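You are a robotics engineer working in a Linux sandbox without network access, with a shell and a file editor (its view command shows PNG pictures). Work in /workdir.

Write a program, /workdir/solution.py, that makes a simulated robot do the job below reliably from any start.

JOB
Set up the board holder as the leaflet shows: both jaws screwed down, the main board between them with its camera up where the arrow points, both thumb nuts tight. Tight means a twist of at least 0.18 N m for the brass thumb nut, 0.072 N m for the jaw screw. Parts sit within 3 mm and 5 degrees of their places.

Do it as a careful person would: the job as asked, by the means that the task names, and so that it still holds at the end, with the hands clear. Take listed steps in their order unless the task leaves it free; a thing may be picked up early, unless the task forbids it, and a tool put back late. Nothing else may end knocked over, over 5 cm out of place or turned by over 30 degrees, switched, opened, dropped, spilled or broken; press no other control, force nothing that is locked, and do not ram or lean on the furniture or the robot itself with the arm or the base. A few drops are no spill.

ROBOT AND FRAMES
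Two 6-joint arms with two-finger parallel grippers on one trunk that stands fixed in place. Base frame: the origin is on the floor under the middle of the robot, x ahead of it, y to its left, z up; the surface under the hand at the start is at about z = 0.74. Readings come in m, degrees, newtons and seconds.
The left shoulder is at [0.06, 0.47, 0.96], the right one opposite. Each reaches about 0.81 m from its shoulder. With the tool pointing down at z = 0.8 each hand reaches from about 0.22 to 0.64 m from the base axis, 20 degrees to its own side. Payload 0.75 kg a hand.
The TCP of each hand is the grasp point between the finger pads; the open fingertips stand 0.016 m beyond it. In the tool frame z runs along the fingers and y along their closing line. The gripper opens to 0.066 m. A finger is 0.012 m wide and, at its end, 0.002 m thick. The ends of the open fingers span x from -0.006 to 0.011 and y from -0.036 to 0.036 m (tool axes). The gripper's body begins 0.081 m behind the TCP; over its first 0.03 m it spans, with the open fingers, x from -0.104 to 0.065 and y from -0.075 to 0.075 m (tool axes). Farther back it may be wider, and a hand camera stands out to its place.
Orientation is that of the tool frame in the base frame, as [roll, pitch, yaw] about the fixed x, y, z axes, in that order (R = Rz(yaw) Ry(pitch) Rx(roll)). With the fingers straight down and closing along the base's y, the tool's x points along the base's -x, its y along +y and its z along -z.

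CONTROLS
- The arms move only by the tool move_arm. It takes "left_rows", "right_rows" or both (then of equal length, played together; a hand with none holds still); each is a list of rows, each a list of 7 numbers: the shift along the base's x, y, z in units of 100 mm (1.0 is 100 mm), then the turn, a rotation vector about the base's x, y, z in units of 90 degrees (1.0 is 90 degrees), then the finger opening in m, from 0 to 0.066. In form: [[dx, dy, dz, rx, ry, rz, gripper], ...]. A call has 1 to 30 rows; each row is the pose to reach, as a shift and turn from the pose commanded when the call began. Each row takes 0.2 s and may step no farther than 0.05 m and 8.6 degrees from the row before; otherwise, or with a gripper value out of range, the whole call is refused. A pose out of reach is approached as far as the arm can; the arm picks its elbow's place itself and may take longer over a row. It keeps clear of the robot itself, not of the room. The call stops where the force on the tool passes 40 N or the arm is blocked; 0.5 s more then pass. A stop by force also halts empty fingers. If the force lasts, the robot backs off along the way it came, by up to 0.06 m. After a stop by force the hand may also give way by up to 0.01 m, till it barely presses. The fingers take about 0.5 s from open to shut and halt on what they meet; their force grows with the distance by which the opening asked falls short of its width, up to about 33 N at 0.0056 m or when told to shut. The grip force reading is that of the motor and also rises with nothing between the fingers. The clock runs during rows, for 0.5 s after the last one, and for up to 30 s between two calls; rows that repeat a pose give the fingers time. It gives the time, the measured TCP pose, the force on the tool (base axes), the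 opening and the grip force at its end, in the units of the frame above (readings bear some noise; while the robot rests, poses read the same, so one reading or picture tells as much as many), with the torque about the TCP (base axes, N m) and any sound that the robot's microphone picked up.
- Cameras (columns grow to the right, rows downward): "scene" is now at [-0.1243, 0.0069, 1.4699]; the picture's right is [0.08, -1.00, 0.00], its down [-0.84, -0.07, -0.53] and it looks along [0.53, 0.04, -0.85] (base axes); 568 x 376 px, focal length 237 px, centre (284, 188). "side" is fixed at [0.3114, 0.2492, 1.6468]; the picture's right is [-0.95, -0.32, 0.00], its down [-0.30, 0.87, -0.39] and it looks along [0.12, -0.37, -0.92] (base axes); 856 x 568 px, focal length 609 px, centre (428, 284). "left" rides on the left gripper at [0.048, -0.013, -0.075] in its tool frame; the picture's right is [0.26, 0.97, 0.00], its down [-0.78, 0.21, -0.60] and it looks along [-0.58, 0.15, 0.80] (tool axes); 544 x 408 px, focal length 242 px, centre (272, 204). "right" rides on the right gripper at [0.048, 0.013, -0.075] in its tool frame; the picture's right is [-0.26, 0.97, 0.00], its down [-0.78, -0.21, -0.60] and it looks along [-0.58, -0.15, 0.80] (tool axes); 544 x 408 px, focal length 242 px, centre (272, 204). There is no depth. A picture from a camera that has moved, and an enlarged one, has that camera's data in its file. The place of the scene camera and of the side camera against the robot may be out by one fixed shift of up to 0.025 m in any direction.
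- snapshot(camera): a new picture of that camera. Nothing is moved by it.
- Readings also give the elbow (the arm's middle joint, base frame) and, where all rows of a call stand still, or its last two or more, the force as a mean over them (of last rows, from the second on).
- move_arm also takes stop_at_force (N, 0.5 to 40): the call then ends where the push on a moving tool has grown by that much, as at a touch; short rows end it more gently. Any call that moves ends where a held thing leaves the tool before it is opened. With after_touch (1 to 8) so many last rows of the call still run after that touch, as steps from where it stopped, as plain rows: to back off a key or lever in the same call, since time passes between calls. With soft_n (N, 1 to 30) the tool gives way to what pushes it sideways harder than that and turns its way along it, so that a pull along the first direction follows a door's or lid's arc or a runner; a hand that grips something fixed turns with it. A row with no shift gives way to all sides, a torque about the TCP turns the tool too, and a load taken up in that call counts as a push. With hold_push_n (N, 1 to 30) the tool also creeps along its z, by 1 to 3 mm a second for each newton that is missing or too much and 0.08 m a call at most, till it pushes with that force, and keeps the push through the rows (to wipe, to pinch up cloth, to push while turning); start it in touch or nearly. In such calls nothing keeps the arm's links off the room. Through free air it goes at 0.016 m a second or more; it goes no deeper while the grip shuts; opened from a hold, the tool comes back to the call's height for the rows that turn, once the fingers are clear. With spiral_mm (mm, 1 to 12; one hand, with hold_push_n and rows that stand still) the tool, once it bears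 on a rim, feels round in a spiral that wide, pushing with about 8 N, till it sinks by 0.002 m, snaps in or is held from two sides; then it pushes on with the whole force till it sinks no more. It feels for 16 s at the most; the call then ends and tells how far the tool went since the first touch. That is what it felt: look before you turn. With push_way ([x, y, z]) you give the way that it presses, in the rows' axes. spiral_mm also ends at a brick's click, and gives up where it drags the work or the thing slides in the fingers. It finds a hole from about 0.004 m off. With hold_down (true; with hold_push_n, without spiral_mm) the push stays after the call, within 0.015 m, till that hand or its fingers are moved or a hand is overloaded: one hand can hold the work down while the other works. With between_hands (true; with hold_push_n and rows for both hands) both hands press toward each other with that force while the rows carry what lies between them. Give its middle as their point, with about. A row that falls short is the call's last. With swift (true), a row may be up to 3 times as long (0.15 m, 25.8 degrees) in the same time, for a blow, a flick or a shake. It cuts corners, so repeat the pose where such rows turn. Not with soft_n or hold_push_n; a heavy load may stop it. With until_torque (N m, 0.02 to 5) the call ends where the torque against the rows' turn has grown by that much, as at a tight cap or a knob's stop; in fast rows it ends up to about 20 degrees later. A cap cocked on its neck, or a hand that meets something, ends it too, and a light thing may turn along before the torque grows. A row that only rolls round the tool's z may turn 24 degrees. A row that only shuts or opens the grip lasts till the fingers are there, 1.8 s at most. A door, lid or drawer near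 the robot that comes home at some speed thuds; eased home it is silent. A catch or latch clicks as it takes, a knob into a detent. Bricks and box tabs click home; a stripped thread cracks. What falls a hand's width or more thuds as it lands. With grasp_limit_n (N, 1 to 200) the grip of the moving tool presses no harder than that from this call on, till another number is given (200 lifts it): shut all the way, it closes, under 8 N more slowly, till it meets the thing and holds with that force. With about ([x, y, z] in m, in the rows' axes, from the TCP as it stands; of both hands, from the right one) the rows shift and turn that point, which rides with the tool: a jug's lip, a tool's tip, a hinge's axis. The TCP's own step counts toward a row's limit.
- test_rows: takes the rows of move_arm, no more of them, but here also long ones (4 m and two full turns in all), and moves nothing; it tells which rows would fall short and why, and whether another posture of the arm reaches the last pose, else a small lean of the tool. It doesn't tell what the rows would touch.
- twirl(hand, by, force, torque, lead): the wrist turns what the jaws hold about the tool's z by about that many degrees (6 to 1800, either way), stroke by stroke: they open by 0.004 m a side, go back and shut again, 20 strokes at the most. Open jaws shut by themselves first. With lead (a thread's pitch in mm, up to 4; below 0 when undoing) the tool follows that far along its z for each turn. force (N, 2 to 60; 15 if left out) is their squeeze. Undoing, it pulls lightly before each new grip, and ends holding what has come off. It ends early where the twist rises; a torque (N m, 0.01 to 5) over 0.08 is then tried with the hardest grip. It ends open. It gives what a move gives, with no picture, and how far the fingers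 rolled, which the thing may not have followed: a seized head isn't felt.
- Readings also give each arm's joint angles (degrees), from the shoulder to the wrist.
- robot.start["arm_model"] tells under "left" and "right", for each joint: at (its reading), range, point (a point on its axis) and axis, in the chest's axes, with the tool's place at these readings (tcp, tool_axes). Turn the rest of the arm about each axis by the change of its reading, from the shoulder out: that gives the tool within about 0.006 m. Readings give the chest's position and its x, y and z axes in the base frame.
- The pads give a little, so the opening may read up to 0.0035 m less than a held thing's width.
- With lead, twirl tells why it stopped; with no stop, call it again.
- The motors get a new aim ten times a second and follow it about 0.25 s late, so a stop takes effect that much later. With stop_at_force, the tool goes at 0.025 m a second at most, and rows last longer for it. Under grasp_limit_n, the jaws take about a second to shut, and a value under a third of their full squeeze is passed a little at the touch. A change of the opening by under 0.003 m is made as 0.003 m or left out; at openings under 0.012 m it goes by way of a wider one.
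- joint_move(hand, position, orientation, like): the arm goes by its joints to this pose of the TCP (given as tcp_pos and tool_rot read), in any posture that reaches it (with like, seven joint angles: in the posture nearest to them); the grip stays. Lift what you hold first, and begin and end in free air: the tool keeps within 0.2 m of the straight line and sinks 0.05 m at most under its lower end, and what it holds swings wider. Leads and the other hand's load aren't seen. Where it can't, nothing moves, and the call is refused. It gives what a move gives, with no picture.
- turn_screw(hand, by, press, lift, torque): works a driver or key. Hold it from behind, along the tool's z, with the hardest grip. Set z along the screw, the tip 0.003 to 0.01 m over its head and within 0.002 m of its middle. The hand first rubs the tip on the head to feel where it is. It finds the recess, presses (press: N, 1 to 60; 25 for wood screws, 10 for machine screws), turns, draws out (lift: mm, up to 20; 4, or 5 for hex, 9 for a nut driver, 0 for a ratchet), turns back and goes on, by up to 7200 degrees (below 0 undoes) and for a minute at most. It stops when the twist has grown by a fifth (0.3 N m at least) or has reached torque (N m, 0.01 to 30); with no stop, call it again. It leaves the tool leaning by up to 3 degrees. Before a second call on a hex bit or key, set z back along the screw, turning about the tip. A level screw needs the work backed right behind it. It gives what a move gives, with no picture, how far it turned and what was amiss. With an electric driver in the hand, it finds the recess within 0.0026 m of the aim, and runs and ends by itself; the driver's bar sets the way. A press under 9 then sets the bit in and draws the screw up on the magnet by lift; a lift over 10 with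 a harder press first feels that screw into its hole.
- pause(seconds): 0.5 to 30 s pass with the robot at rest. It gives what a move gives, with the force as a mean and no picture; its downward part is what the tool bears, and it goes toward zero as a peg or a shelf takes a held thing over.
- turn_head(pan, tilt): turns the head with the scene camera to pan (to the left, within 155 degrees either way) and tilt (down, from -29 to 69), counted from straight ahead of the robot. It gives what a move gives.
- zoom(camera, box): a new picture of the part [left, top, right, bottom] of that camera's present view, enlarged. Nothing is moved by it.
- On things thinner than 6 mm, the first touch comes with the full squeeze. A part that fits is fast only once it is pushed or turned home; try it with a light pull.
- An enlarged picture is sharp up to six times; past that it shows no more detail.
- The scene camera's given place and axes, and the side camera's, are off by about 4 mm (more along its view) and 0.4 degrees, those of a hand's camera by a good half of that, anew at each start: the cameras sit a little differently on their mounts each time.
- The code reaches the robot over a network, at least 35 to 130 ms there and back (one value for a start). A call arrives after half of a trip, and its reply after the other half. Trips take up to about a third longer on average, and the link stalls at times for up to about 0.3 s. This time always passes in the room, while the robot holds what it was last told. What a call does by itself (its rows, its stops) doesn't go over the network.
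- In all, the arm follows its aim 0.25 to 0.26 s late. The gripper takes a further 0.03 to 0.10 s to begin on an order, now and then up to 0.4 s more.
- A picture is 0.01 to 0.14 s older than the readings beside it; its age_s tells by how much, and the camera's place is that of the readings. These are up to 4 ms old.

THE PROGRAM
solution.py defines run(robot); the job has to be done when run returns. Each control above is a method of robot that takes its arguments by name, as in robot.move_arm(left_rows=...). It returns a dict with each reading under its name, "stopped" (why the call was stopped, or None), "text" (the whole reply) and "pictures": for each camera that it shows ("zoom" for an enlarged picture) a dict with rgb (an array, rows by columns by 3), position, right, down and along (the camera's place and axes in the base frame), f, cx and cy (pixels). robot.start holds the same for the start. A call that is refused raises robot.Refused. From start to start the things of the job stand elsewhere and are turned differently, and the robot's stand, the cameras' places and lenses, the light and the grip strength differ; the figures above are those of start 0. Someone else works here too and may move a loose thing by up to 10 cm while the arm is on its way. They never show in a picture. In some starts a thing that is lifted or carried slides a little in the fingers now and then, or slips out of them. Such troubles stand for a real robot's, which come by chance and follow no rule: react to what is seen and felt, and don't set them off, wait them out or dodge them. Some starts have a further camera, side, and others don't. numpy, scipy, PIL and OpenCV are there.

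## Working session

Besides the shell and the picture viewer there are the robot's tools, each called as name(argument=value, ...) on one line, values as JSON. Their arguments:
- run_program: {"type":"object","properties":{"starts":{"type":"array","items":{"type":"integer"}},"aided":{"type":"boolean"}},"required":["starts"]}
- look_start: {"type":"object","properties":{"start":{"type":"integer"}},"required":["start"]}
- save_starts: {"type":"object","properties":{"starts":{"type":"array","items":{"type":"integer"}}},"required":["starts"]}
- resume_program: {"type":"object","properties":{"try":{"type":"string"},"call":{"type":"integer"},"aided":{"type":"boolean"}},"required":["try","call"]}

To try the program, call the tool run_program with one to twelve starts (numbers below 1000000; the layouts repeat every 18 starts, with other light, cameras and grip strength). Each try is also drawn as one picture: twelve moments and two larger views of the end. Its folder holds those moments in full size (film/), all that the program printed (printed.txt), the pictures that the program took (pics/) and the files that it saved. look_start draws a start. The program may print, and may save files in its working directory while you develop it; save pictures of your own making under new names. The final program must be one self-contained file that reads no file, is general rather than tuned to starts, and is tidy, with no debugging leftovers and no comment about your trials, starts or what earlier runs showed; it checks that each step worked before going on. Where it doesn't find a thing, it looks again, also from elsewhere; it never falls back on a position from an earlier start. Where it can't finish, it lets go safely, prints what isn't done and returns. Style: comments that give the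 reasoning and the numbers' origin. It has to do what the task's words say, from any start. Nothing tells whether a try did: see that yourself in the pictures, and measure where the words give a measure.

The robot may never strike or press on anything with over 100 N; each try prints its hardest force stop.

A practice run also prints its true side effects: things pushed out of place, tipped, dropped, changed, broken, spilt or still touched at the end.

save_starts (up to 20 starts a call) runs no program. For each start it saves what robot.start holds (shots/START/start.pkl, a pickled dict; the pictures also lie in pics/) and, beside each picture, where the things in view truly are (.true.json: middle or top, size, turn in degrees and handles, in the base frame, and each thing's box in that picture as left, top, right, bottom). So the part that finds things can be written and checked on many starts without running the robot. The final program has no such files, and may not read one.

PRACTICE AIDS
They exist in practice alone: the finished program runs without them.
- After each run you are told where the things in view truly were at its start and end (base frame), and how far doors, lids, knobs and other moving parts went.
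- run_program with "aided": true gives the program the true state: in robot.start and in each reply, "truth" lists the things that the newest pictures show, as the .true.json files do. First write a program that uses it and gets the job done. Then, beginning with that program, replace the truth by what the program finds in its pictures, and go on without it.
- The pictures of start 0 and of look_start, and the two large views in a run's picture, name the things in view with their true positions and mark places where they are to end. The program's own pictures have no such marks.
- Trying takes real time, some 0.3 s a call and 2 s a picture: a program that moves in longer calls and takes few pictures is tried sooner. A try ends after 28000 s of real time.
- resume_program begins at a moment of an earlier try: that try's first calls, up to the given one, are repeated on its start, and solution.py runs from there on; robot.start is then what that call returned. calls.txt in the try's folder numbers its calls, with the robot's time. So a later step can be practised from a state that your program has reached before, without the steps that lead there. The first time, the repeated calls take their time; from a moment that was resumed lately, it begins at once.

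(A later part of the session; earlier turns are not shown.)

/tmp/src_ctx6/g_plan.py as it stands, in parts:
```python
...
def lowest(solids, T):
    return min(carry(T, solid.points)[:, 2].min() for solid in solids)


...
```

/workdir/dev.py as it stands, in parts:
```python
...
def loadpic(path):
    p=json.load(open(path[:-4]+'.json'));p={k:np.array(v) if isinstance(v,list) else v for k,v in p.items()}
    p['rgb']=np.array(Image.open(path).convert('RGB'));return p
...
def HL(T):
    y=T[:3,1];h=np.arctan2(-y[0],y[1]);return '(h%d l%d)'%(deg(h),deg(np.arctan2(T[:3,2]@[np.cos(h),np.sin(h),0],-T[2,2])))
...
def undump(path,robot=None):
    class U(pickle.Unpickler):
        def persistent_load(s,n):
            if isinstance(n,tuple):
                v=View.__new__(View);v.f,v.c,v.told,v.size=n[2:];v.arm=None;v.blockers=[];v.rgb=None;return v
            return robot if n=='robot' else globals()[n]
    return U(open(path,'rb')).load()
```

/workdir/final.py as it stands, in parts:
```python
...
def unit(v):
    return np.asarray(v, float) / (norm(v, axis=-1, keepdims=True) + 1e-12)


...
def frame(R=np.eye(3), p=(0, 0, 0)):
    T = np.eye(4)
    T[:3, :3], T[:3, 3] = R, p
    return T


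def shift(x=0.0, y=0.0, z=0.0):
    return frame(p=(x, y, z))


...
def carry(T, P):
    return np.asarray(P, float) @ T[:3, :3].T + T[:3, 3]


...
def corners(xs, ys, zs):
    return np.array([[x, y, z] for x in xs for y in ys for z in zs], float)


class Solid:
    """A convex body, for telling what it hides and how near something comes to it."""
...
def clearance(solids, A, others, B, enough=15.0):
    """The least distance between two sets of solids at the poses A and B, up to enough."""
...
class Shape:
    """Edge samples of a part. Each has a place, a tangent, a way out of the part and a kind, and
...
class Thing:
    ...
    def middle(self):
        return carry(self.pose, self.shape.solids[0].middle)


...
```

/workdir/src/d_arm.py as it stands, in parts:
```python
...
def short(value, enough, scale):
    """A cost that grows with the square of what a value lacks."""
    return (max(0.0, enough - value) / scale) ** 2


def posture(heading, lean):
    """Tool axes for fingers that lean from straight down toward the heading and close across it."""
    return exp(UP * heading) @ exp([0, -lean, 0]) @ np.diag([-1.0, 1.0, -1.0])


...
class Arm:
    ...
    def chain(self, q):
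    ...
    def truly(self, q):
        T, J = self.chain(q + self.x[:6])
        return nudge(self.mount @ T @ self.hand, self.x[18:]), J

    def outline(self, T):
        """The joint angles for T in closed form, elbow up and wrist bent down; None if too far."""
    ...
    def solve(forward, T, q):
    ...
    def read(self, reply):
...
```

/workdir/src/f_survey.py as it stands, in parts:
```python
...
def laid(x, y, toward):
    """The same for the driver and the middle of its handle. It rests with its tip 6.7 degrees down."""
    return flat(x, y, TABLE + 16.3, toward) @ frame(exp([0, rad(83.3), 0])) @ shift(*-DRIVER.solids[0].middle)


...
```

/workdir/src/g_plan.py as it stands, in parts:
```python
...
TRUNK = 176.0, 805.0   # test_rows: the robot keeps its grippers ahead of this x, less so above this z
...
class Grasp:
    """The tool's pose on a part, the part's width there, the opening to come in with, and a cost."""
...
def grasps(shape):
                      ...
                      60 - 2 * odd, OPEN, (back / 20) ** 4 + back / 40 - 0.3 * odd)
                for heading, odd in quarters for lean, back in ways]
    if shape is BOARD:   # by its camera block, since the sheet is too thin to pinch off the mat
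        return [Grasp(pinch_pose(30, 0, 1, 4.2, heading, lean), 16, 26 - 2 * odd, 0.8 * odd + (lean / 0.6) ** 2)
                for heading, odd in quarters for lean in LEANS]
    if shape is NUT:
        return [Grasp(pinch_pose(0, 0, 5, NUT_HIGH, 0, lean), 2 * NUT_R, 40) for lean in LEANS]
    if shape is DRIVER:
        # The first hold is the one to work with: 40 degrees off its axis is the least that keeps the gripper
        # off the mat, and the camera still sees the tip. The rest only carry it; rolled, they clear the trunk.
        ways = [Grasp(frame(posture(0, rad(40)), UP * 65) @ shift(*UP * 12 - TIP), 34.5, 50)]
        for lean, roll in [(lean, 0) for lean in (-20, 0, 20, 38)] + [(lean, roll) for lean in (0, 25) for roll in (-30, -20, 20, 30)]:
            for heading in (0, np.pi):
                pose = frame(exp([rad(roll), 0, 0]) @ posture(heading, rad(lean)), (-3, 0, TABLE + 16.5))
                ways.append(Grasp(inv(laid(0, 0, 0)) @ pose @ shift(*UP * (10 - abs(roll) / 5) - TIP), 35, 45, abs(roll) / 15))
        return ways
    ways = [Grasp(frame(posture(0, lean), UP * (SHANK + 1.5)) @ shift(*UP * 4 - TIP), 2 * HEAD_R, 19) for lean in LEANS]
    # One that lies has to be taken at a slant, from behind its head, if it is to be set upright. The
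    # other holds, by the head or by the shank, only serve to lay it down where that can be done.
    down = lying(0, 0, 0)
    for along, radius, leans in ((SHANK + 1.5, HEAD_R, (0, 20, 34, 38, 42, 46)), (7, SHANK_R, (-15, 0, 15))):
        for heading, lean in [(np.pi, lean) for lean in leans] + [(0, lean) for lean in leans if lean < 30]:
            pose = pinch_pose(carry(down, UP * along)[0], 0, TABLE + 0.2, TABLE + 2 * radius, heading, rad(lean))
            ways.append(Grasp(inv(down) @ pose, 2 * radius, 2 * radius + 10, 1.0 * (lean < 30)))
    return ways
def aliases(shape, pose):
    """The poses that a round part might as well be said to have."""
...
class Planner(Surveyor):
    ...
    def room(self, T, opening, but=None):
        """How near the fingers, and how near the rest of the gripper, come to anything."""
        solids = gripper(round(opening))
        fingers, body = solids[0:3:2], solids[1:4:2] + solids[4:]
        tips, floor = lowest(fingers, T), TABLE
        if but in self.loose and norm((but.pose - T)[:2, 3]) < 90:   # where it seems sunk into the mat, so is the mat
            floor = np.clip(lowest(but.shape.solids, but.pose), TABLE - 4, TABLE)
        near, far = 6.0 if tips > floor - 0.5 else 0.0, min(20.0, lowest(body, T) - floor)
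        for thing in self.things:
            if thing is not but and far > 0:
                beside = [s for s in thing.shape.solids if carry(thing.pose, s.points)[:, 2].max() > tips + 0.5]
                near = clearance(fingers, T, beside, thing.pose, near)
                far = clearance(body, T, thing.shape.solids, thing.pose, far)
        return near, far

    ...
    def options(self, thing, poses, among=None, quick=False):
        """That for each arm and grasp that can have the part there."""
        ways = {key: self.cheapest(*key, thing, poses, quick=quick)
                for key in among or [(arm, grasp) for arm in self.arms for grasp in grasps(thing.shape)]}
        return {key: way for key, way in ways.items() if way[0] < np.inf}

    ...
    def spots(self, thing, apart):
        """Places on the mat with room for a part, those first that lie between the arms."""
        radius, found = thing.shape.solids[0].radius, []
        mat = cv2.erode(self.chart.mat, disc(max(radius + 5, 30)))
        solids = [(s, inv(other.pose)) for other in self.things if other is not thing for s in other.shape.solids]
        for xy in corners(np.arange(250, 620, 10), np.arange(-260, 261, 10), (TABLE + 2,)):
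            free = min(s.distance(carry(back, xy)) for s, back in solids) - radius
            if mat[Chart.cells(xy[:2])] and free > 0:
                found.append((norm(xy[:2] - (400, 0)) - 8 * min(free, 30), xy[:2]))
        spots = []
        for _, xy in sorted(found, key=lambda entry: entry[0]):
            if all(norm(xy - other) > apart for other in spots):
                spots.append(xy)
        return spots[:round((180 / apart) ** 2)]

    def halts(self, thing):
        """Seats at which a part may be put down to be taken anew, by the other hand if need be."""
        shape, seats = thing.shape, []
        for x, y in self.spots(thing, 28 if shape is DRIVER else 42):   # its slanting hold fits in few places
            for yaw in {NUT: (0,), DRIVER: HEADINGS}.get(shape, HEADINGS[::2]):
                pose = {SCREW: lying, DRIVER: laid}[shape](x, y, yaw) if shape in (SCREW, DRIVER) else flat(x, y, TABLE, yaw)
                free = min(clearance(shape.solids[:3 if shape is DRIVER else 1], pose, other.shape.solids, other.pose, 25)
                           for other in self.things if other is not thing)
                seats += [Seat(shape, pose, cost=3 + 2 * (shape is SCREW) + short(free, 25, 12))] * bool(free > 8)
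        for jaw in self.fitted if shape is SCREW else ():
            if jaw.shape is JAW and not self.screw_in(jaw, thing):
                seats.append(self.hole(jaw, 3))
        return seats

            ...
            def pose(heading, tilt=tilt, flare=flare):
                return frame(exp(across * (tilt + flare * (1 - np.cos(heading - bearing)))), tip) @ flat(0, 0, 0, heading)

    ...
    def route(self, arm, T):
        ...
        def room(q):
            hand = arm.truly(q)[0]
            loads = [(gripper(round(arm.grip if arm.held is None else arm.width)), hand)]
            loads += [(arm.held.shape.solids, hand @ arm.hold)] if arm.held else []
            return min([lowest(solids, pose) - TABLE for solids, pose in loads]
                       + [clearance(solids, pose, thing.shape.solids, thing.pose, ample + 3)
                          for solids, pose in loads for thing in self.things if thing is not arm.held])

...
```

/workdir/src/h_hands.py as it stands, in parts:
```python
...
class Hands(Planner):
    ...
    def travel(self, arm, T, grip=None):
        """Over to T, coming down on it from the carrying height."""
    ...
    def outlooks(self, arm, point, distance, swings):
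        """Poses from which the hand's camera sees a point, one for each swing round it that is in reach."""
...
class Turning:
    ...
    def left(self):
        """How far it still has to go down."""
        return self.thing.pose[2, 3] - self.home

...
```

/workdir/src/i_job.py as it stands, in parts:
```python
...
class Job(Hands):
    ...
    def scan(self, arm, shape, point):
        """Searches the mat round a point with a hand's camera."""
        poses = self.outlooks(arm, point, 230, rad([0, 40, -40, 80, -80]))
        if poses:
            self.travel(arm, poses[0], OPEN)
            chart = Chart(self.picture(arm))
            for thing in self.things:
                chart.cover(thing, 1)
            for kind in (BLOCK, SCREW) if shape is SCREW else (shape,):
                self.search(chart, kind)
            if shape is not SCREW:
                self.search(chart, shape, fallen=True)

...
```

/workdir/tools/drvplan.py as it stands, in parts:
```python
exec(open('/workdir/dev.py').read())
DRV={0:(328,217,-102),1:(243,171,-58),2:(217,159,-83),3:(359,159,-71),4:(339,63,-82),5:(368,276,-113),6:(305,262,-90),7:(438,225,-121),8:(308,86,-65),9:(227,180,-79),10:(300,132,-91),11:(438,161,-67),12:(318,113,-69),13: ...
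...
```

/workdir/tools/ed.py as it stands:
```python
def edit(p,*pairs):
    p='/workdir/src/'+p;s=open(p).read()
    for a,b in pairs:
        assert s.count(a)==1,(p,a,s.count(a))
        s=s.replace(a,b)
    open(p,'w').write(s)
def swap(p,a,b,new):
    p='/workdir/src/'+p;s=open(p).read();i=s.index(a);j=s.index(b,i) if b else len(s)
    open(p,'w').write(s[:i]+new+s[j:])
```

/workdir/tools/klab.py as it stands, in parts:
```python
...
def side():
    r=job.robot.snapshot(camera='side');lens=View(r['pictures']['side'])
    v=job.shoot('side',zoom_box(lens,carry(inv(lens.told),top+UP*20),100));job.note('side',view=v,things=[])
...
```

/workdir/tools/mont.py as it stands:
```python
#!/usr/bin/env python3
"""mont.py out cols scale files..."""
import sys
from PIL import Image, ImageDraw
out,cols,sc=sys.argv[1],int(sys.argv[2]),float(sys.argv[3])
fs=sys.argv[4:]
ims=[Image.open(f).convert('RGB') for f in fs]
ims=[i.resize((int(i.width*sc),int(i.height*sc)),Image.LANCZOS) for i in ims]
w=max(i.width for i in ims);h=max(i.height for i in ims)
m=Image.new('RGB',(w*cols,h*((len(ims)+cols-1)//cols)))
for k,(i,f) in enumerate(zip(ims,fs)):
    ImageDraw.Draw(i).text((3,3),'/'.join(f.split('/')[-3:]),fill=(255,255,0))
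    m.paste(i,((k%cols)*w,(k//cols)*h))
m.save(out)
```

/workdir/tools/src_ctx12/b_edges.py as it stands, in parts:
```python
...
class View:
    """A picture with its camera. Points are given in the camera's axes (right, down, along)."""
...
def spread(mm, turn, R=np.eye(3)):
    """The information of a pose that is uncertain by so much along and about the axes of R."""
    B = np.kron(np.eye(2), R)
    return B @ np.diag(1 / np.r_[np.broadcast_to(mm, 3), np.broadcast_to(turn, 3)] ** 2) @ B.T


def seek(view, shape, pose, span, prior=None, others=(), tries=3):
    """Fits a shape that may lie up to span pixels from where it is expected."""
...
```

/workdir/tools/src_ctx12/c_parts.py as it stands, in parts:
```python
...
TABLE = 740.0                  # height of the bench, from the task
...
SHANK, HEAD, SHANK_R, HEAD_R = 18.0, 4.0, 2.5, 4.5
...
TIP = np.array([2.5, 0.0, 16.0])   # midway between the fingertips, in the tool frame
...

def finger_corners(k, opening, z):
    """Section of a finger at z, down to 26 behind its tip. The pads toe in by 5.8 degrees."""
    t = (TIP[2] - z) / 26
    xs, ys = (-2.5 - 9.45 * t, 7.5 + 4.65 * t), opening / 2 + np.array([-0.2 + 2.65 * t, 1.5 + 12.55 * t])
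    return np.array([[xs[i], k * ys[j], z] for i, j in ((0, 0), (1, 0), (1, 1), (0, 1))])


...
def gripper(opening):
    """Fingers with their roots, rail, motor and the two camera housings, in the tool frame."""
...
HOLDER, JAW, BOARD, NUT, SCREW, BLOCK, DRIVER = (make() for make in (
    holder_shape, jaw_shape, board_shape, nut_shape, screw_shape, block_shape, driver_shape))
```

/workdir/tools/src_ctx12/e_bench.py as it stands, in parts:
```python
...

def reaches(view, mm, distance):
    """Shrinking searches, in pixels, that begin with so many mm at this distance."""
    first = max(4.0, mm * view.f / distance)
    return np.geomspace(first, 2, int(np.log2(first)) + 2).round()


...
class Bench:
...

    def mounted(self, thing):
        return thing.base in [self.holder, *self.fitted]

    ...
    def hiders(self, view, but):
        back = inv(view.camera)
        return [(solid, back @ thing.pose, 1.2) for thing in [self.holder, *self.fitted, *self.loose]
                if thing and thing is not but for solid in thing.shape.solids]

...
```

View /workdir/runs/111_start20/d047.jpg

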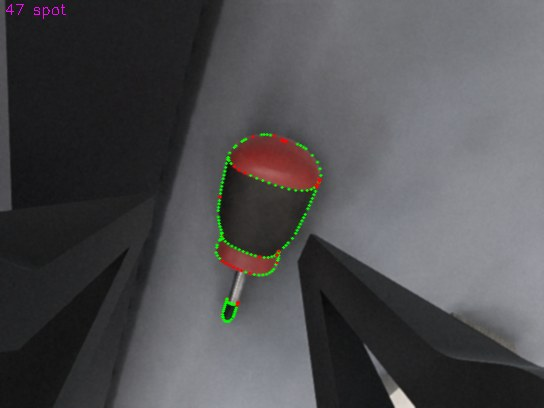

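```bash
cd /workdir; rm -f /tmp/a.png; python tools/mont.py /tmp/a.png 2 1.0 shots/2/pics/000_scene.png shots/2/pics/000_side.png runs/111_start20/pics/1029_scene.png runs/111_start20/pics/1038_scene.png; cat > /tmp/t.py <<'E'
exec(open('/workdir/dev.py').read())
job,*_=undump('runs/111_start20/ck669_mount.pkl')
print(job.holder.pose[:3,3])
for a in job.arms: print(a.side,deg(a.x[:6]),a.x[6:9],deg(a.x[9:12]),a.x[12:15])
x,y,yaw=217,159,-83
for dx in (-10,-5,0,5,10):
  c=np.array([x-5+dx,y])-exp(UP*rad(yaw))[:2,0]*28;d=Thing(DRIVER,laid(*c,rad(yaw+180)))
  job.loose=[t for t in job.loose if t.shape not in(SCREW,DRIVER)]+[d];job.clutter=[t for t in job.clutter if norm(t.middle[:2]-(x,y))>45]
  o=job.options(d,aliases(DRIVER,d.pose))
  print(dx,d.middle,[(k[0].side[0],grasps(DRIVER).index(k[1]),round(v[0],1)) for k,v in o.items()])
E
python /tmp/t.py
```

```text
[393.55 -87.35 740.  ]
left [-0.13 -0.21  0.31  0.47  2.29 -1.13] [18.96 -8.21  0.26] [ 0.52 -0.37 -0.24] [ 1.29 -0.21  0.6 ]
right [ 0.08 -0.36 -0.29 -1.31  1.79  0.47] [10.93 -7.64 -1.  ] [0.06 0.43 0.09] [1.49 0.17 0.27]
-10 [198.59 186.79 756.3 ] []
-5 [203.59 186.79 756.3 ] []
0 [208.59 186.79 756.3 ] []
5 [213.59 186.79 756.3 ] [('l', 15, np.float64(10.0)), ('l', 16, np.float64(9.6)), ('l', 23, np.float64(11.7))]
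10 [218.59 186.79 756.3 ] [('l', 15, np.float64(7.2)), ('l', 16, np.float64(6.9)), ('l', 23, np.float64(8.7)), ('l', 24, np.float64(11.7))]
```

View /tmp/a.png

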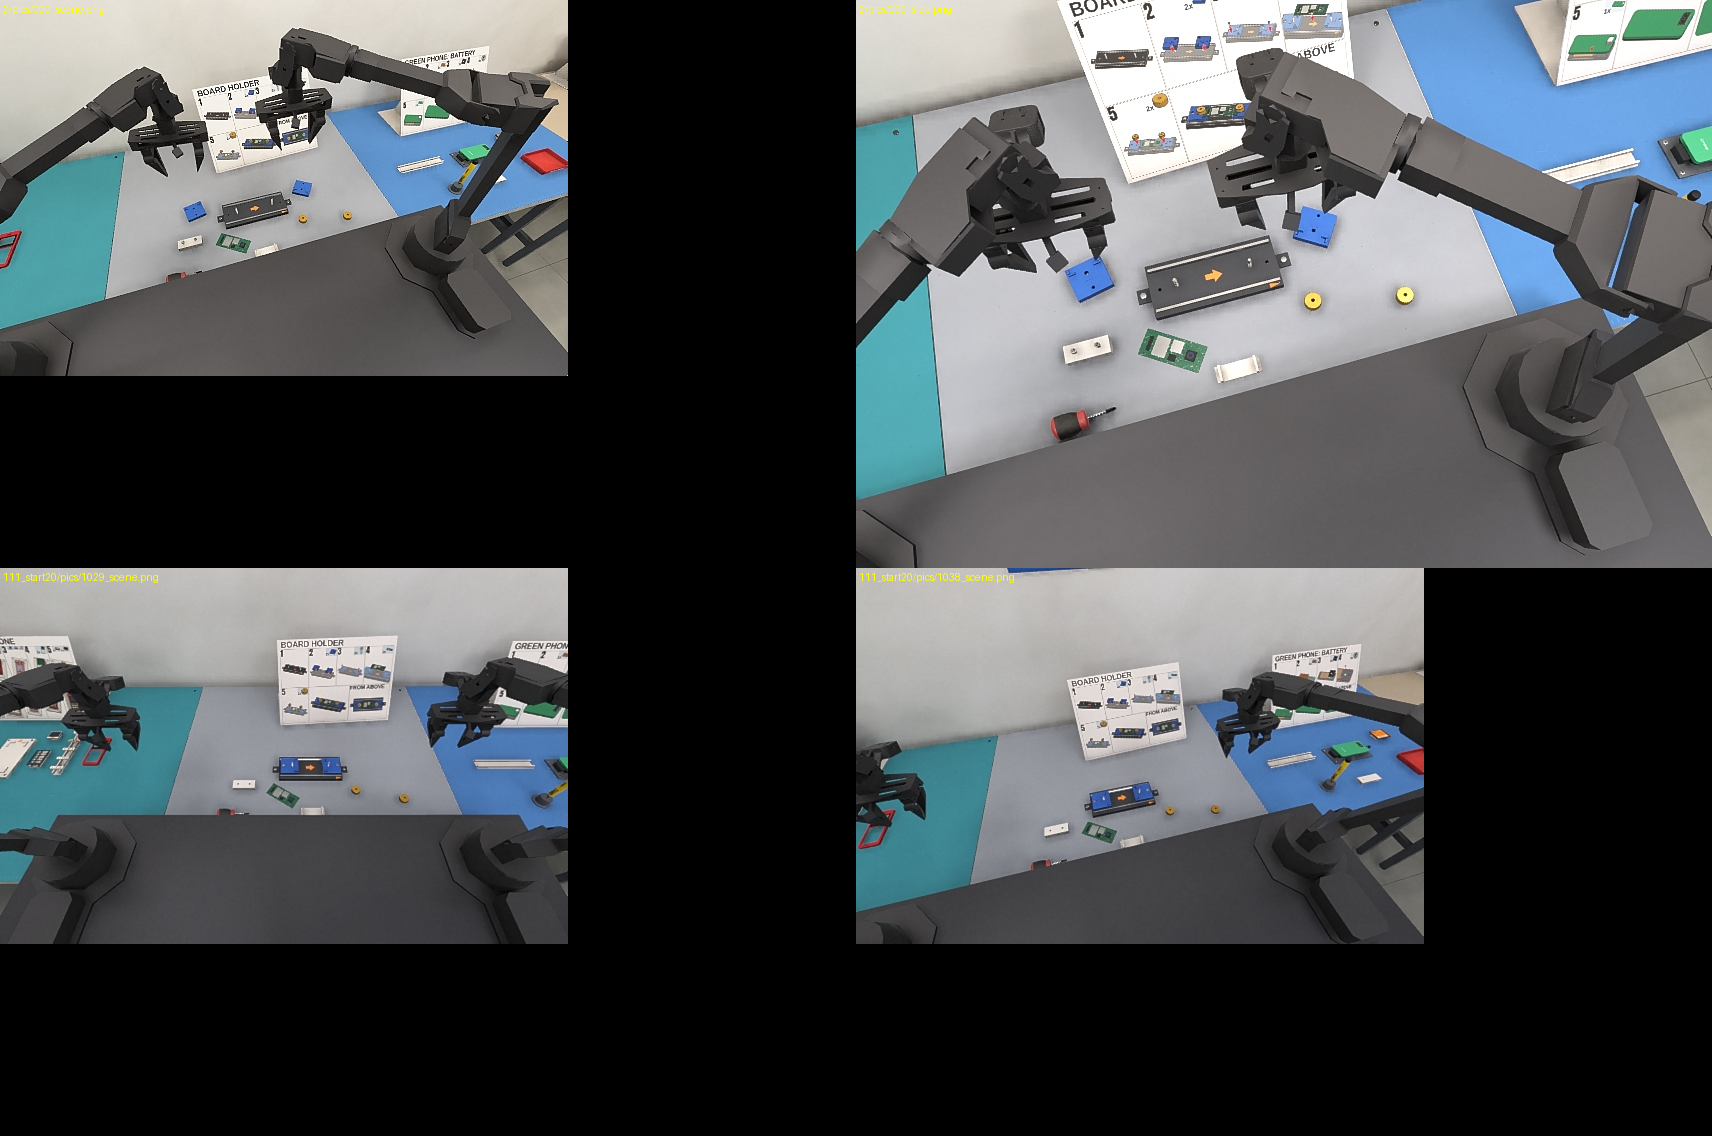

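```bash
cd /workdir; grep -n "== mount" runs/111_start45/log.txt; awk '/== mount driver -1/{f=1} f' runs/111_start45/log.txt | grep -v "  step\|  turn\|reg \| held\| tip" | cut -c1-150 | awk '!/survey/ || n++<2' | head -70; python - <<'E'
import json,glob
for f in glob.glob('/workdir/shots/9/pics/*scene*.true.json'):
    d=json.load(open(f))
    for t in d if isinstance(d,list) else d['things']: print(t['name'],t['centre'],t['yaw'])
E
```

```text
4:c16 == mount jaw -1 t=11/15
83:c132 == mount jaw 1 t=139/108
136:c204 == mount screw 1 t=212/160
346:c489 == mount screw -1 t=627/489
538:c761 == mount driver -1 t=1037/845
686:c1193 == mount driver 1 t=1552/1364
746:c1297 == mount driver 0 t=1687/1501
798:c1418 == mount board 0 t=1818/1615
c761 == mount driver -1 t=1037/845
c772 survey nut(246,-243,747) nut(242,-168,747) ard(274,47,741) ock(328,145,748)
c781 survey nut(247,-244,747) nut(243,-169,747) ard(275,46,741) ock(329,144,748)
c799 == scan left driver [392.6 130.1 740.0] t=1064/885
c802 == scan left driver [392.6 -69.9 740.0] t=1073/889
c805 == scan left driver [392.6 -199.9 740.0] t=1078/892
c808 == scan left driver [236.0 60.0 740.0] t=1082/895
c811 == scan left driver [236.0 230.0 740.0] t=1087/899
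c853 == scan left driver [392.6 130.1 740.0] t=1127/959
c856 == scan left driver [392.6 -69.9 740.0] t=1136/962
c859 == scan left driver [392.6 -199.9 740.0] t=1141/965
c862 == scan left driver [236.0 60.0 740.0] t=1145/967
c865 == scan left driver [236.0 230.0 740.0] t=1150/970
c869 == scan right driver [392.6 -269.9 740.0] t=1155/977
c873 == scan right driver [392.6 -69.9 740.0] t=1167/983
c876 == scan right driver [392.6 60.1 740.0] t=1171/986
c879 == scan right driver [236.0 -60.0 740.0] t=1176/988
c882 == scan right driver [236.0 -230.0 740.0] t=1181/992
c923 == scan left driver [392.6 130.1 740.0] t=1213/1037
c926 == scan left driver [392.6 -69.9 740.0] t=1222/1041
c929 == scan left driver [392.6 -199.9 740.0] t=1227/1044
c932 == scan left driver [236.0 60.0 740.0] t=1231/1047
c935 == scan left driver [236.0 230.0 740.0] t=1236/1050
c977 == scan left driver [392.6 130.1 740.0] t=1276/1106
c980 == scan left driver [392.6 -69.9 740.0] t=1285/1112
c983 == scan left driver [392.6 -199.9 740.0] t=1290/1115
c986 == scan left driver [236.0 60.0 740.0] t=1294/1117
c989 == scan left driver [236.0 230.0 740.0] t=1299/1120
c993 == scan right driver [392.6 -269.9 740.0] t=1304/1127
c997 == scan right driver [392.6 -69.9 740.0] t=1316/1133
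c1000 == scan right driver [392.6 60.1 740.0] t=1320/1136
c1003 == scan right driver [236.0 -60.0 740.0] t=1325/1138
c1006 == scan right driver [236.0 -230.0 740.0] t=1330/1142
c1047 plan 17.37 left 35 False
c1050 spot 0.79 [-0.3 -0.7 -1.8 -0.2 0.2 -0.3] #52
c1050 == pick left driver (h-80 l0) t=1380/1201
c1052 spot 0.68 [-0.00 0.22 0.83 -0.03 0.14 -0.05] #53
c1064 grip [-0.2 0.2 -0.5 -1.0 -0.5 1.0] 34.90 24.00
c1066 == put left [327.5 249.4 747.5] t=1394/1209
c1095 plan 9.17 left 34.50 True
c1098 spot 0.88 [-0.8 0.8 -1.7 0.3 0.4 -0.1] #55
c1098 == pick left driver (h-15 l-43) t=1449/1256
c1100 spot 0.81 [-0.02 -0.31 -0.05 0.22 0.05 0.04] #56
c1109 grip [-0.55 0.30 -0.37 0.31 -0.12 -0.21] 31.50 23.80
c1111 stance 3.52 4.00 4.00 4.00 5.00 -115.00
c1141 idle [0.21 0.25 0.15 0.13 0.20 0.24 0.15 0.09 0.07 0.02 0.02 -0.05 0.01 -0.03 0.09 0.08 0.08 0.10 0.09 0.10 0.24 0.18 0.18 0.23]
c1193 == mount driver 1 t=1552/1364
c1193 plan 19.77 left 34.50 False
c1193 == put left [222.4 225.0 747.5] t=1552/1367
c1218 plan 9.86 right 34.50 True
c1221 spot 0.83 [-1.5 -0.4 -3.2 -0.4 -0.5 0.1] #63
c1221 == pick right driver (h-59 l-42) t=1596/1405
c1223 spot 0.79 [0.8 1.1 1.4 0.0 -0.1 -0.1] #64
c1232 grip [-0.08 -0.52 -0.22 0.25 0.35 -0.56] 31.60 24.40
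c1234 stance 2.51 0.00 0.00 0.00 -160.00 80.00
c1265 idle [0.09 0.12 0.09 0.15 0.15 0.10 0.16 0.13 0.14 0.01 0.16 0.16 0.18 0.21 0.17 0.17 0.21 0.21 0.22 0.22 0.20 0.20 0.19 0.22]
c1297 == mount driver 0 t=1687/1501
c1297 plan 14.84 right 34.50 False
c1297 == put right [495.0 147.6 747.5] t=1687/1505
c1325 plan 4.14 left 35 True
c1328 spot 0.76 [1.3 -0.1 -1.7 -0.1 -0.2 -0.1] #71
c1328 == pick left driver (h29 l0) t=1729/1539
c1330 spot 0.70 [0.03 0.24 0.22 -0.16 -0.02 0.01] #72
c1341 grip [-0.3 0.2 -0.4 0.5 0.1 -0.9] 34.70 23.90
c1343 == put left [243.3 141.4 746.8] t=1742/1546
c1402 == scan left driver [392.6 130.1 740.0] t=1791/1596
c1405 == scan left driver [392.6 -69.9 740.0] t=1800/1600
c1408 == scan left driver [392.6 -199.9 740.0] t=1805/1603
c1411 == scan left driver [236.0 60.0 740.0] t=1808/1605
c1414 == scan left driver [236.0 230.0 740.0] t=1814/1608
blue holder jaw [0.476, 0.139, 0.748] -98.0
blue holder jaw [0.39, -0.258, 0.748] -4.0
green main board [0.266, 0.039, 0.742] -93.0
jaw screw [0.32, 0.155, 0.755] -90.0
jaw screw [0.32, 0.119, 0.755] -90.0
brass thumb nut [0.235, -0.176, 0.746] -57.0
brass thumb nut [0.239, -0.251, 0.746] -27.0
stubby screwdriver [0.227, 0.18, 0.756] -79.0
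leaflet [0.614, -0.174, 0.873] -93.0
```

View /workdir/runs/111_start45/film.png

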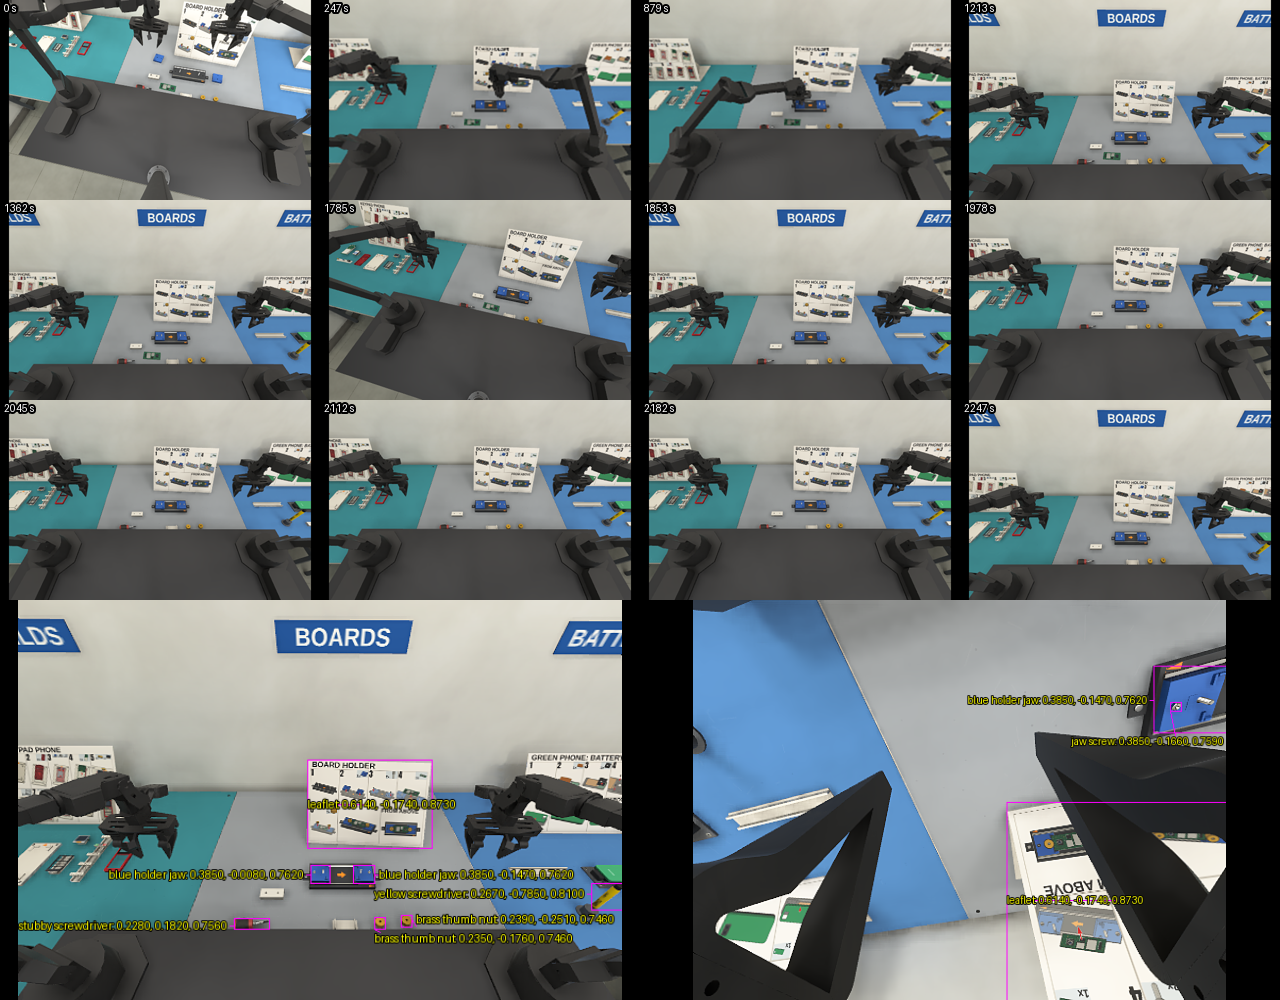

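```bash
cd /workdir; awk '/== mount board/{f=1} f' runs/111_start45/log.txt | cut -c1-150 | head -24; python - <<'E'
import json,glob
fs=sorted(glob.glob('/workdir/runs/111_start45/pics/*left.json')+glob.glob('/workdir/runs/111_start45/pics/*right.json'),key=lambda f:int(f.split('/')[-1].split('_')[0]))
print(len(fs),[f.split('/')[-1] for f in fs[-14:]])
print(json.load(open(fs[-1])))
E
```

```text
c1418 == mount board 0 t=1818/1615
c1427 survey nut(246,-243,747) nut(242,-168,747) ard(274,47,741) ock(328,145,748)
c1427 plan 0.29 right 16 True
c1430 spot 0.00 [-0.00 -0.00 0.00 0.00 -0.00 0.00] #74
c1440 survey nut(246,-243,747) nut(242,-168,747) ock(328,145,748)
c1447 survey nut(247,-244,747) nut(243,-169,747) ock(329,144,748)
c1454 survey nut(245,-242,747) nut(241,-167,747) ock(327,146,748)
c1461 survey nut(247,-243,747) nut(243,-168,747) ock(329,146,748)
c1461 == scan left board [392.6 130.1 740.0] t=1853/1647
c1464 == scan left board [392.6 -69.9 740.0] t=1858/1650
c1467 == scan left board [392.6 -199.9 740.0] t=1863/1654
c1470 == scan left board [236.0 60.0 740.0] t=1867/1656
c1473 == scan left board [236.0 230.0 740.0] t=1872/1659
c1476 == scan right board [392.6 -269.9 740.0] t=1877/1662
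c1480 == scan right board [392.6 -69.9 740.0] t=1885/1667
c1483 == scan right board [392.6 60.1 740.0] t=1890/1670
c1486 == scan right board [236.0 -60.0 740.0] t=1894/1673
c1489 == scan right board [236.0 -230.0 740.0] t=1899/1676
c1501 survey nut(246,-243,747) nut(242,-168,747) ock(328,145,748)
c1508 survey nut(243,-169,747) nut(247,-244,747) ock(329,144,748)
c1515 survey nut(245,-242,747) nut(241,-167,747) ock(327,146,748)
c1522 survey nut(247,-243,747) nut(243,-168,747) ock(329,145,748)
c1522 == scan left board [392.6 130.1 740.0] t=1920/1697
c1525 == scan left board [392.6 -69.9 740.0] t=1925/1699
156 ['1782_right.json', '1785_right.json', '1788_right.json', '1791_right.json', '1824_left.json', '1827_left.json', '1830_left.json', '1833_left.json', '1836_left.json', '1840_right.json', '1843_right.json', '1846_right.json', '1849_right.json', '1852_right.json']
{'position': [0.2179, -0.3696, 0.9272], 'right': [-0.9707, 0.2307, 0.0671], 'down': [0.2049, 0.6488, 0.7329], 'along': [0.1255, 0.7251, -0.677], 'f': 241.8, 'cx': 272.0, 'cy': 204.0, 'age_s': 0.051}
```

```bash
cd /workdir; rm -f /tmp/a.png; P=runs/111_start45/pics; python tools/mont.py /tmp/a.png 2 1.0 $P/1833_left.png $P/1836_left.png $P/1849_right.png $P/1846_right.png; cat $P/1833_left.json; echo; cat $P/1849_right.json
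```

```text
{"position": [0.1604, 0.1753, 0.9333], "right": [0.779, 0.6232, -0.0692], "down": [0.4852, -0.529, 0.6963], "along": [0.3973, -0.5759, -0.7144], "f": 241.8, "cx": 272.0, "cy": 204.0, "age_s": 0.043}
{"position": [0.1593, -0.1827, 0.926], "right": [-0.7636, 0.6417, 0.0716], "down": [0.4911, 0.5053, 0.7096], "along": [0.4191, 0.577, -0.701], "f": 241.8, "cx": 272.0, "cy": 204.0, "age_s": 0.051}
```

View /tmp/a.png

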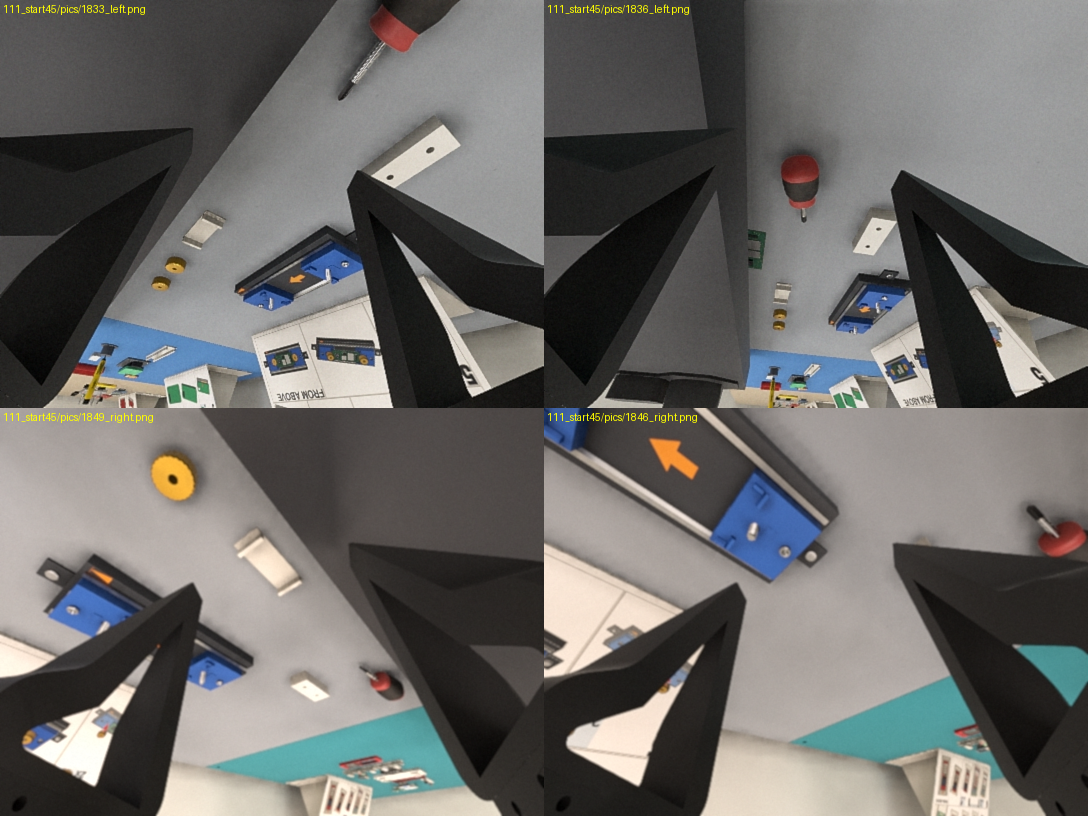

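```bash
cd /workdir; cat > /tmp/t.py <<'E'
exec(open('/workdir/dev.py').read())
job,*_=undump('runs/111_start45/ck1418_mount.pkl')
print(job.holder.pose[:3,3])
def cam(name):
    p=loadpic('runs/111_start45/pics/%s.png'%name);v=View(p);arm=job.arms['right' in name]
    # told pose of the tool
    told=v.told@inv(inv(arm.told)@arm.told) 
    return v,arm
for name,pts in (('1833_left',[(337,0),(110,316)]),('1836_left',[(202,0),(205,340)]),('1836_left',[(150,0),(193,380)]),('1849_right',[(209,2),(400,262)])):
    v,arm=cam(name)
    eye0=inv(arm.chain(arm.q)[0])
    T=v.told@inv(arm.eye)
    q=arm.solve(arm.chain,T,arm.outline(T));C=arm.truly(q)[0]@arm.eye
    seen=seek(v,HOLDER,inv(C)@job.holder.pose,20,(inv(C)@job.holder.pose,spread(6,0.03)),[(s,inv(C)@t.pose,1.2) for t in job.fitted for s in t.shape.solids])
    C2=job.holder.pose@inv(seen.pose)
    for CC in (C,C2):
        rays=[CC[:3,:3]@np.r_[(np.array(p)-v.c)/v.f,1] for p in pts];n=unit(np.cross(*rays))
        e=CC[:3,3]
        print(name,'%.2f'%seen.share,e.round(0),'x at z=740,780,800,820:',[round(e[0]-(n[1]*(50-e[1])+n[2]*(z-e[2]))/n[0],1) for z in (740,780,800,820)],'skew %.1f'%deg(n[1]/n[0]))
E
python /tmp/t.py; grep -n "class View" -A32 src/b_edges.py | head -60
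```

```text
[392.61 -69.94 740.  ]
1833_left 0.74 [165. 180. 931.] x at z=740,780,800,820: [np.float64(204.9), np.float64(197.2), np.float64(193.3), np.float64(189.5)] skew 1.2
1833_left 0.74 [159. 173. 933.] x at z=740,780,800,820: [np.float64(199.9), np.float64(192.3), np.float64(188.5), np.float64(184.7)] skew 2.0
1836_left 0.77 [225. 369. 932.] x at z=740,780,800,820: [np.float64(177.1), np.float64(186.8), np.float64(191.7), np.float64(196.6)] skew -0.3
1836_left 0.77 [222. 366. 936.] x at z=740,780,800,820: [np.float64(173.1), np.float64(183.3), np.float64(188.4), np.float64(193.5)] skew 0.2
1836_left 0.77 [225. 369. 932.] x at z=740,780,800,820: [np.float64(139.3), np.float64(155.5), np.float64(163.6), np.float64(171.8)] skew -1.4
1836_left 0.77 [222. 366. 936.] x at z=740,780,800,820: [np.float64(135.2), np.float64(151.9), np.float64(160.3), np.float64(168.7)] skew -0.8
1849_right 0.61 [ 166. -175.  926.] x at z=740,780,800,820: [np.float64(203.2), np.float64(195.6), np.float64(191.9), np.float64(188.1)] skew -0.5
1849_right 0.61 [ 166. -173.  930.] x at z=740,780,800,820: [np.float64(201.5), np.float64(194.7), np.float64(191.2), np.float64(187.8)] skew -0.6
18:class View:
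19-    """A picture with its camera. Points are given in the camera's axes (right, down, along)."""
20-
21-    def __init__(self, picture):
22-        self.rgb = cv2.GaussianBlur(picture["rgb"].astype(np.float32), (0, 0), 0.7)
23-        self.f, self.c = picture["f"], np.array([picture["cx"], picture["cy"]], float)
24-        axes = np.array([picture[k] for k in ("right", "down", "along")]).T
25-        self.told = frame(Rotation.from_matrix(axes).as_matrix(), np.array(picture["position"]) * 1000)
26-        self.size = np.array(self.rgb.shape[1::-1])
27-        self.blockers = []   # (solid, its pose in the camera, margin): what is known to be in the way
28-        self.arm = None
29-
30-    @property
31-    def camera(self):
32-        return self.arm.pose @ self.arm.eye if self.arm else self.told
33-
34-    def pixel(self, P):
35-        return self.c + self.f * P[..., :2] / np.maximum(P[..., 2:], 1.0)
36-
37-    def ray(self, uv):
38-        xy = (np.asarray(uv, float) - self.c) / self.f
39-        return np.concatenate([xy, np.ones_like(xy[..., :1])], -1)
40-
41-    def colour(self, uv):
42-        uv = (uv - 0.5).astype(np.float32)
43-        return cv2.remap(self.rgb, uv[..., 0], uv[..., 1], cv2.INTER_LINEAR, borderMode=cv2.BORDER_REPLICATE)
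44-
45-    def shows(self, P, others=()):
46-        uv = self.pixel(P)
47-        ok = (P[:, 2] > 10) & (uv > 4).all(1) & (uv < self.size - 4).all(1)
48-        for solid, pose, margin in [*self.blockers, *others]:
49-            back = inv(pose)
50-            ok[ok] = ~solid.hides(back[:3, 3], carry(back, P[ok]), margin)
```

```bash
cd /workdir; cp -r src tools/src_ctx13; sed -n 101,141p src/a_geom.py; grep -n "TRUNK" src/*.py
```

```text
class Solid:
    """A convex body, for telling what it hides and how near something comes to it."""

    def __init__(self, points):
        self.points = np.asarray(points, float)
        self.planes = np.unique(ConvexHull(self.points).equations.round(5), axis=0)
        self.middle = self.points.mean(0)
        self.radius = norm(self.points - self.middle, axis=1).max()

    def cloud(self):
        """Points along its edges, 5 mm apart at most."""
        pairs = {tuple(sorted(face[[i, i - 1]])) for face in ConvexHull(self.points).simplices for i in range(3)}
        return np.vstack([np.linspace(*self.points[[a, b]], int(norm(self.points[a] - self.points[b]) / 5) + 2)
                          for a, b in pairs])

    def hides(self, eye, P, grow):
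        a = self.planes[:, :3] @ eye + self.planes[:, 3] - grow
        b = P @ self.planes[:, :3].T + self.planes[:, 3] - grow
        t = a / np.where(np.abs(a - b) < 1e-9, 1e-9, a - b)
        enter = np.where((a > 0) & (b <= 0), t, 0).max(1)
        leave = np.where((a <= 0) & (b > 0), t, 1).min(1)
        return (enter < leave) & ~((a > 0) & (b > 0)).any(1)

    def distance(self, P):
        return (P @ self.planes[:, :3].T + self.planes[:, 3]).max(-1)


def lowest(solids, T):
    return min(carry(T, solid.points)[:, 2].min() for solid in solids)


def clearance(solids, A, others, B, enough=15.0):
    """The least distance between two sets of solids at the poses A and B, up to enough."""
    M, least = inv(B) @ A, enough
    for a in solids:
        middle = carry(M, a.middle)
        for b in others:
            if norm(middle - b.middle) - b.radius - a.radius < least and b.distance(middle) - a.radius < least:
                least = min(least, b.distance(carry(M, a.cloud)).min(), a.distance(carry(inv(M), b.cloud)).min())
    return least
src/g_plan.py:8:TRUNK = 176.0, 805.0   # test_rows: the robot keeps its grippers ahead of this x, less so above this z
src/g_plan.py:119:        if cost < np.inf and T[0, 3] < TRUNK[0] + 230:   # the robot goes by its own readings here
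src/g_plan.py:121:            ahead = (x - TRUNK[0] + np.maximum(z - TRUNK[1], 0) / 2).min()
src/i_job.py:44:                          + [np.array([TRUNK[0] + 60, arm.sign * y, TABLE]) for y in (60, 230)]):
```

```bash
cd /workdir; cat > /tmp/e.py <<'E'
exec(open('tools/ed.py').read())
edit('c_parts.py',('''def finger_corners(''','''def trunk_shape():
    """The robot's own slab, which overhangs the bench. The cameras put its front at 182, give or take 4."""
    s = Shape()
    s.solids.append(Solid(corners((100, 186), (-560, 560), (TABLE, 850))))
    return s


def finger_corners('''))
edit('e_bench.py',('''def reaches(''','''TRUNK = Thing(trunk_shape(), np.eye(4))


def reaches('''),
('''    def mounted(self''','''    def obstacles(self, but):
        return [thing for thing in self.things + [TRUNK] if thing is not but]

    def mounted(self'''),
('for thing in [self.holder, *self.fitted, *self.loose]\n                if thing and','for thing in [TRUNK, self.holder, *self.fitted, *self.loose]\n                if thing and'))
edit('g_plan.py',('TRUNK = 176.0, 805.0   # test_rows: the robot keeps its grippers ahead of this x, less so above this z','NEAREST = 176.0, 805.0   # test_rows: the robot keeps its grippers ahead of this x, less so above this z'),
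('T[0, 3] < TRUNK[0] + 230','T[0, 3] < NEAREST[0] + 230'),('(x - TRUNK[0] + np.maximum(z - TRUNK[1], 0) / 2)','(x - NEAREST[0] + np.maximum(z - NEAREST[1], 0) / 2)'),
('''        for thing in self.things:
            if thing is not but and far > 0:''','''        for thing in self.obstacles(but):
            if far > 0:'''),
('for other in self.things if other is not thing for s in other.shape.solids]','for other in self.obstacles(thing) for s in other.shape.solids]'),
('for other in self.things if other is not thing)\n','for other in self.obstacles(thing))\n'),
('for thing in self.things if thing is not arm.held])','for thing in self.obstacles(arm.held)])'))
swap('g_plan.py','        # The first hold is the one to work with','    ways = [Grasp(frame(posture(0, lean), UP * (SHANK','''        def across(along, heading, lean, roll, past):
            pose = frame(exp([rad(roll), 0, 0]) @ posture(heading, rad(lean)), carry(laid(0, 0, 0), UP * along))
            return inv(laid(0, 0, 0)) @ pose @ shift(*UP * past - TIP)

        # The first hold is the one to work with: 40 degrees off its axis is the least that keeps the gripper
        # off the mat, and the camera still sees the tip. The rest only carry it. Close to the trunk the hand
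        # has to roll away from that, and closer still there is only room to take the shaft.
        tilts = [(lean, 0) for lean in (-20, 0, 20, 38)] + [(lean, roll) for lean in (0, 25) for roll in (-30, -20, 20, 30)]
        return ([Grasp(frame(posture(0, rad(40)), UP * 65) @ shift(*UP * 12 - TIP), 34.5, 50)]
                + [Grasp(across(73, heading, lean, roll, 10 - abs(roll) / 5), 35, 45, abs(roll) / 15)
                   for lean, roll in tilts for heading in (0, np.pi)]
                + [Grasp(across(30, heading, lean, roll, 4), 6, 17, 6)
                   for heading, lean in ((0, 18), (np.pi, -5)) for roll in (-36, -26, 26, 36)])
''')
edit('i_job.py',('np.array([TRUNK[0] + 60, arm.sign * y, TABLE])','np.array([NEAREST[0] + 50, arm.sign * y, TABLE])'),
('''        if poses:
            self.travel(arm, poses[0], OPEN)''','''        if poses:   # the camera has to be well ahead of the trunk to see down its front
            self.travel(arm, min(poses, key=lambda T: short((T @ arm.eye)[0, 3], NEAREST[0] + 60, 1)), OPEN)'''))
E
python /tmp/e.py; cat > /tmp/t.py <<'E'
exec(open('/workdir/dev.py').read())
print(DRIVER.solids[0].middle, carry(laid(0,0,0),UP*73), carry(laid(0,0,0),UP*30))
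for k,g in enumerate(grasps(DRIVER)):
    if g.width<10:
        T=laid(0,0,0)@g.pose
        print(k,'low %.1f %.1f'%(lowest(gripper(17)[0:3:2],T)-TABLE,lowest(gripper(17)[1:4:2]+gripper(17)[4:],T)-TABLE),'collar %.1f %.1f'%(clearance(gripper(17),g.pose,DRIVER.solids[:2],np.eye(4)),clearance(gripper(5),g.pose,DRIVER.solids[:2],np.eye(4))))
job,*_=undump('runs/111_start20/ck669_mount.pkl')
x,y,yaw=217,159,-83
for dx in (-10,-5,0,5,10,15,20):
  c=np.array([x-5+dx,y])-exp(UP*rad(yaw))[:2,0]*28;d=Thing(DRIVER,laid(*c,rad(yaw+180)))
  job.loose=[t for t in job.loose if t.shape not in(SCREW,DRIVER)]+[d];job.clutter=[t for t in job.clutter if norm(t.middle[:2]-(x,y))>45]
  o=job.options(d,aliases(DRIVER,d.pose))
  print(dx,d.middle,[(k[0].side[0],grasps(DRIVER).index(k[1]),float(round(v[0],1))) for k,v in o.items()])
for arm in job.arms:
  for y in (60,230):
    p=np.array([226,arm.sign*y,TABLE]);ps=job.outlooks(arm,p,230,rad([0,40,-40,80,-80]))
    print(arm.side,y,[(HL(T),(T@arm.eye)[:3,3].round()) for T in ps])
E
python /tmp/t.py
```

```text
[-0.   -0.   75.62] [ -2.61   0.   755.99] [-45.31   0.   750.98]
25 low 0.8 19.3 collar 5.7 5.5
26 low 1.8 26.7 collar 5.8 5.4
27 low 1.8 26.7 collar 5.8 5.4
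28 low 0.8 19.3 collar 5.7 5.5
29 low 1.5 22.4 collar 5.6 5.0
30 low 2.6 30.1 collar 5.6 5.0
31 low 2.6 30.1 collar 5.6 5.0
32 low 1.5 22.4 collar 5.6 5.0
-10 [198.59 186.79 756.3 ] [('l', 28, 13.7), ('l', 32, 9.8)]
-5 [203.59 186.79 756.3 ] [('l', 28, 10.2), ('l', 31, 12.3), ('l', 32, 6.8)]
0 [208.59 186.79 756.3 ] [('l', 28, 7.0), ('l', 31, 9.3), ('l', 32, 4.7)]
5 [213.59 186.79 756.3 ] [('l', 15, 14.2), ('l', 16, 13.0), ('l', 28, 4.7), ('l', 31, 6.0), ('l', 32, 2.9)]
10 [218.59 186.79 756.3 ] [('l', 15, 8.3), ('l', 16, 7.6), ('l', 27, 5.0), ('l', 28, 3.5), ('l', 31, 3.5), ('l', 32, 1.7)]
15 [223.59 186.79 756.3 ] [('l', 13, 15.5), ('l', 14, 13.6), ('l', 15, 4.9), ('l', 16, 4.6), ('l', 27, 2.0), ('l', 28, 3.4), ('l', 31, 1.4), ('l', 32, 1.4)]
20 [228.59 186.79 756.3 ] [('l', 13, 10.5), ('l', 14, 9.4), ('l', 15, 3.1), ('l', 16, 2.9), ('l', 27, 0.7), ('l', 28, 4.2), ('l', 31, 0.5), ('l', 32, 0.8)]
left 60 [('(h-107 l10)', array([249., 191., 928.])), ('(h-147 l9)', array([328., 145., 928.]))]
left 230 [('(h-95 l9)', array([220., 363., 928.])), ('(h-135 l10)', array([307., 336., 928.]))]
right 60 [('(h107 l10)', array([ 249., -191.,  928.])), ('(h147 l10)', array([ 328., -145.,  928.]))]
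right 230 [('(h95 l10)', array([ 220., -363.,  928.])), ('(h135 l10)', array([ 307., -336.,  928.]))]
```

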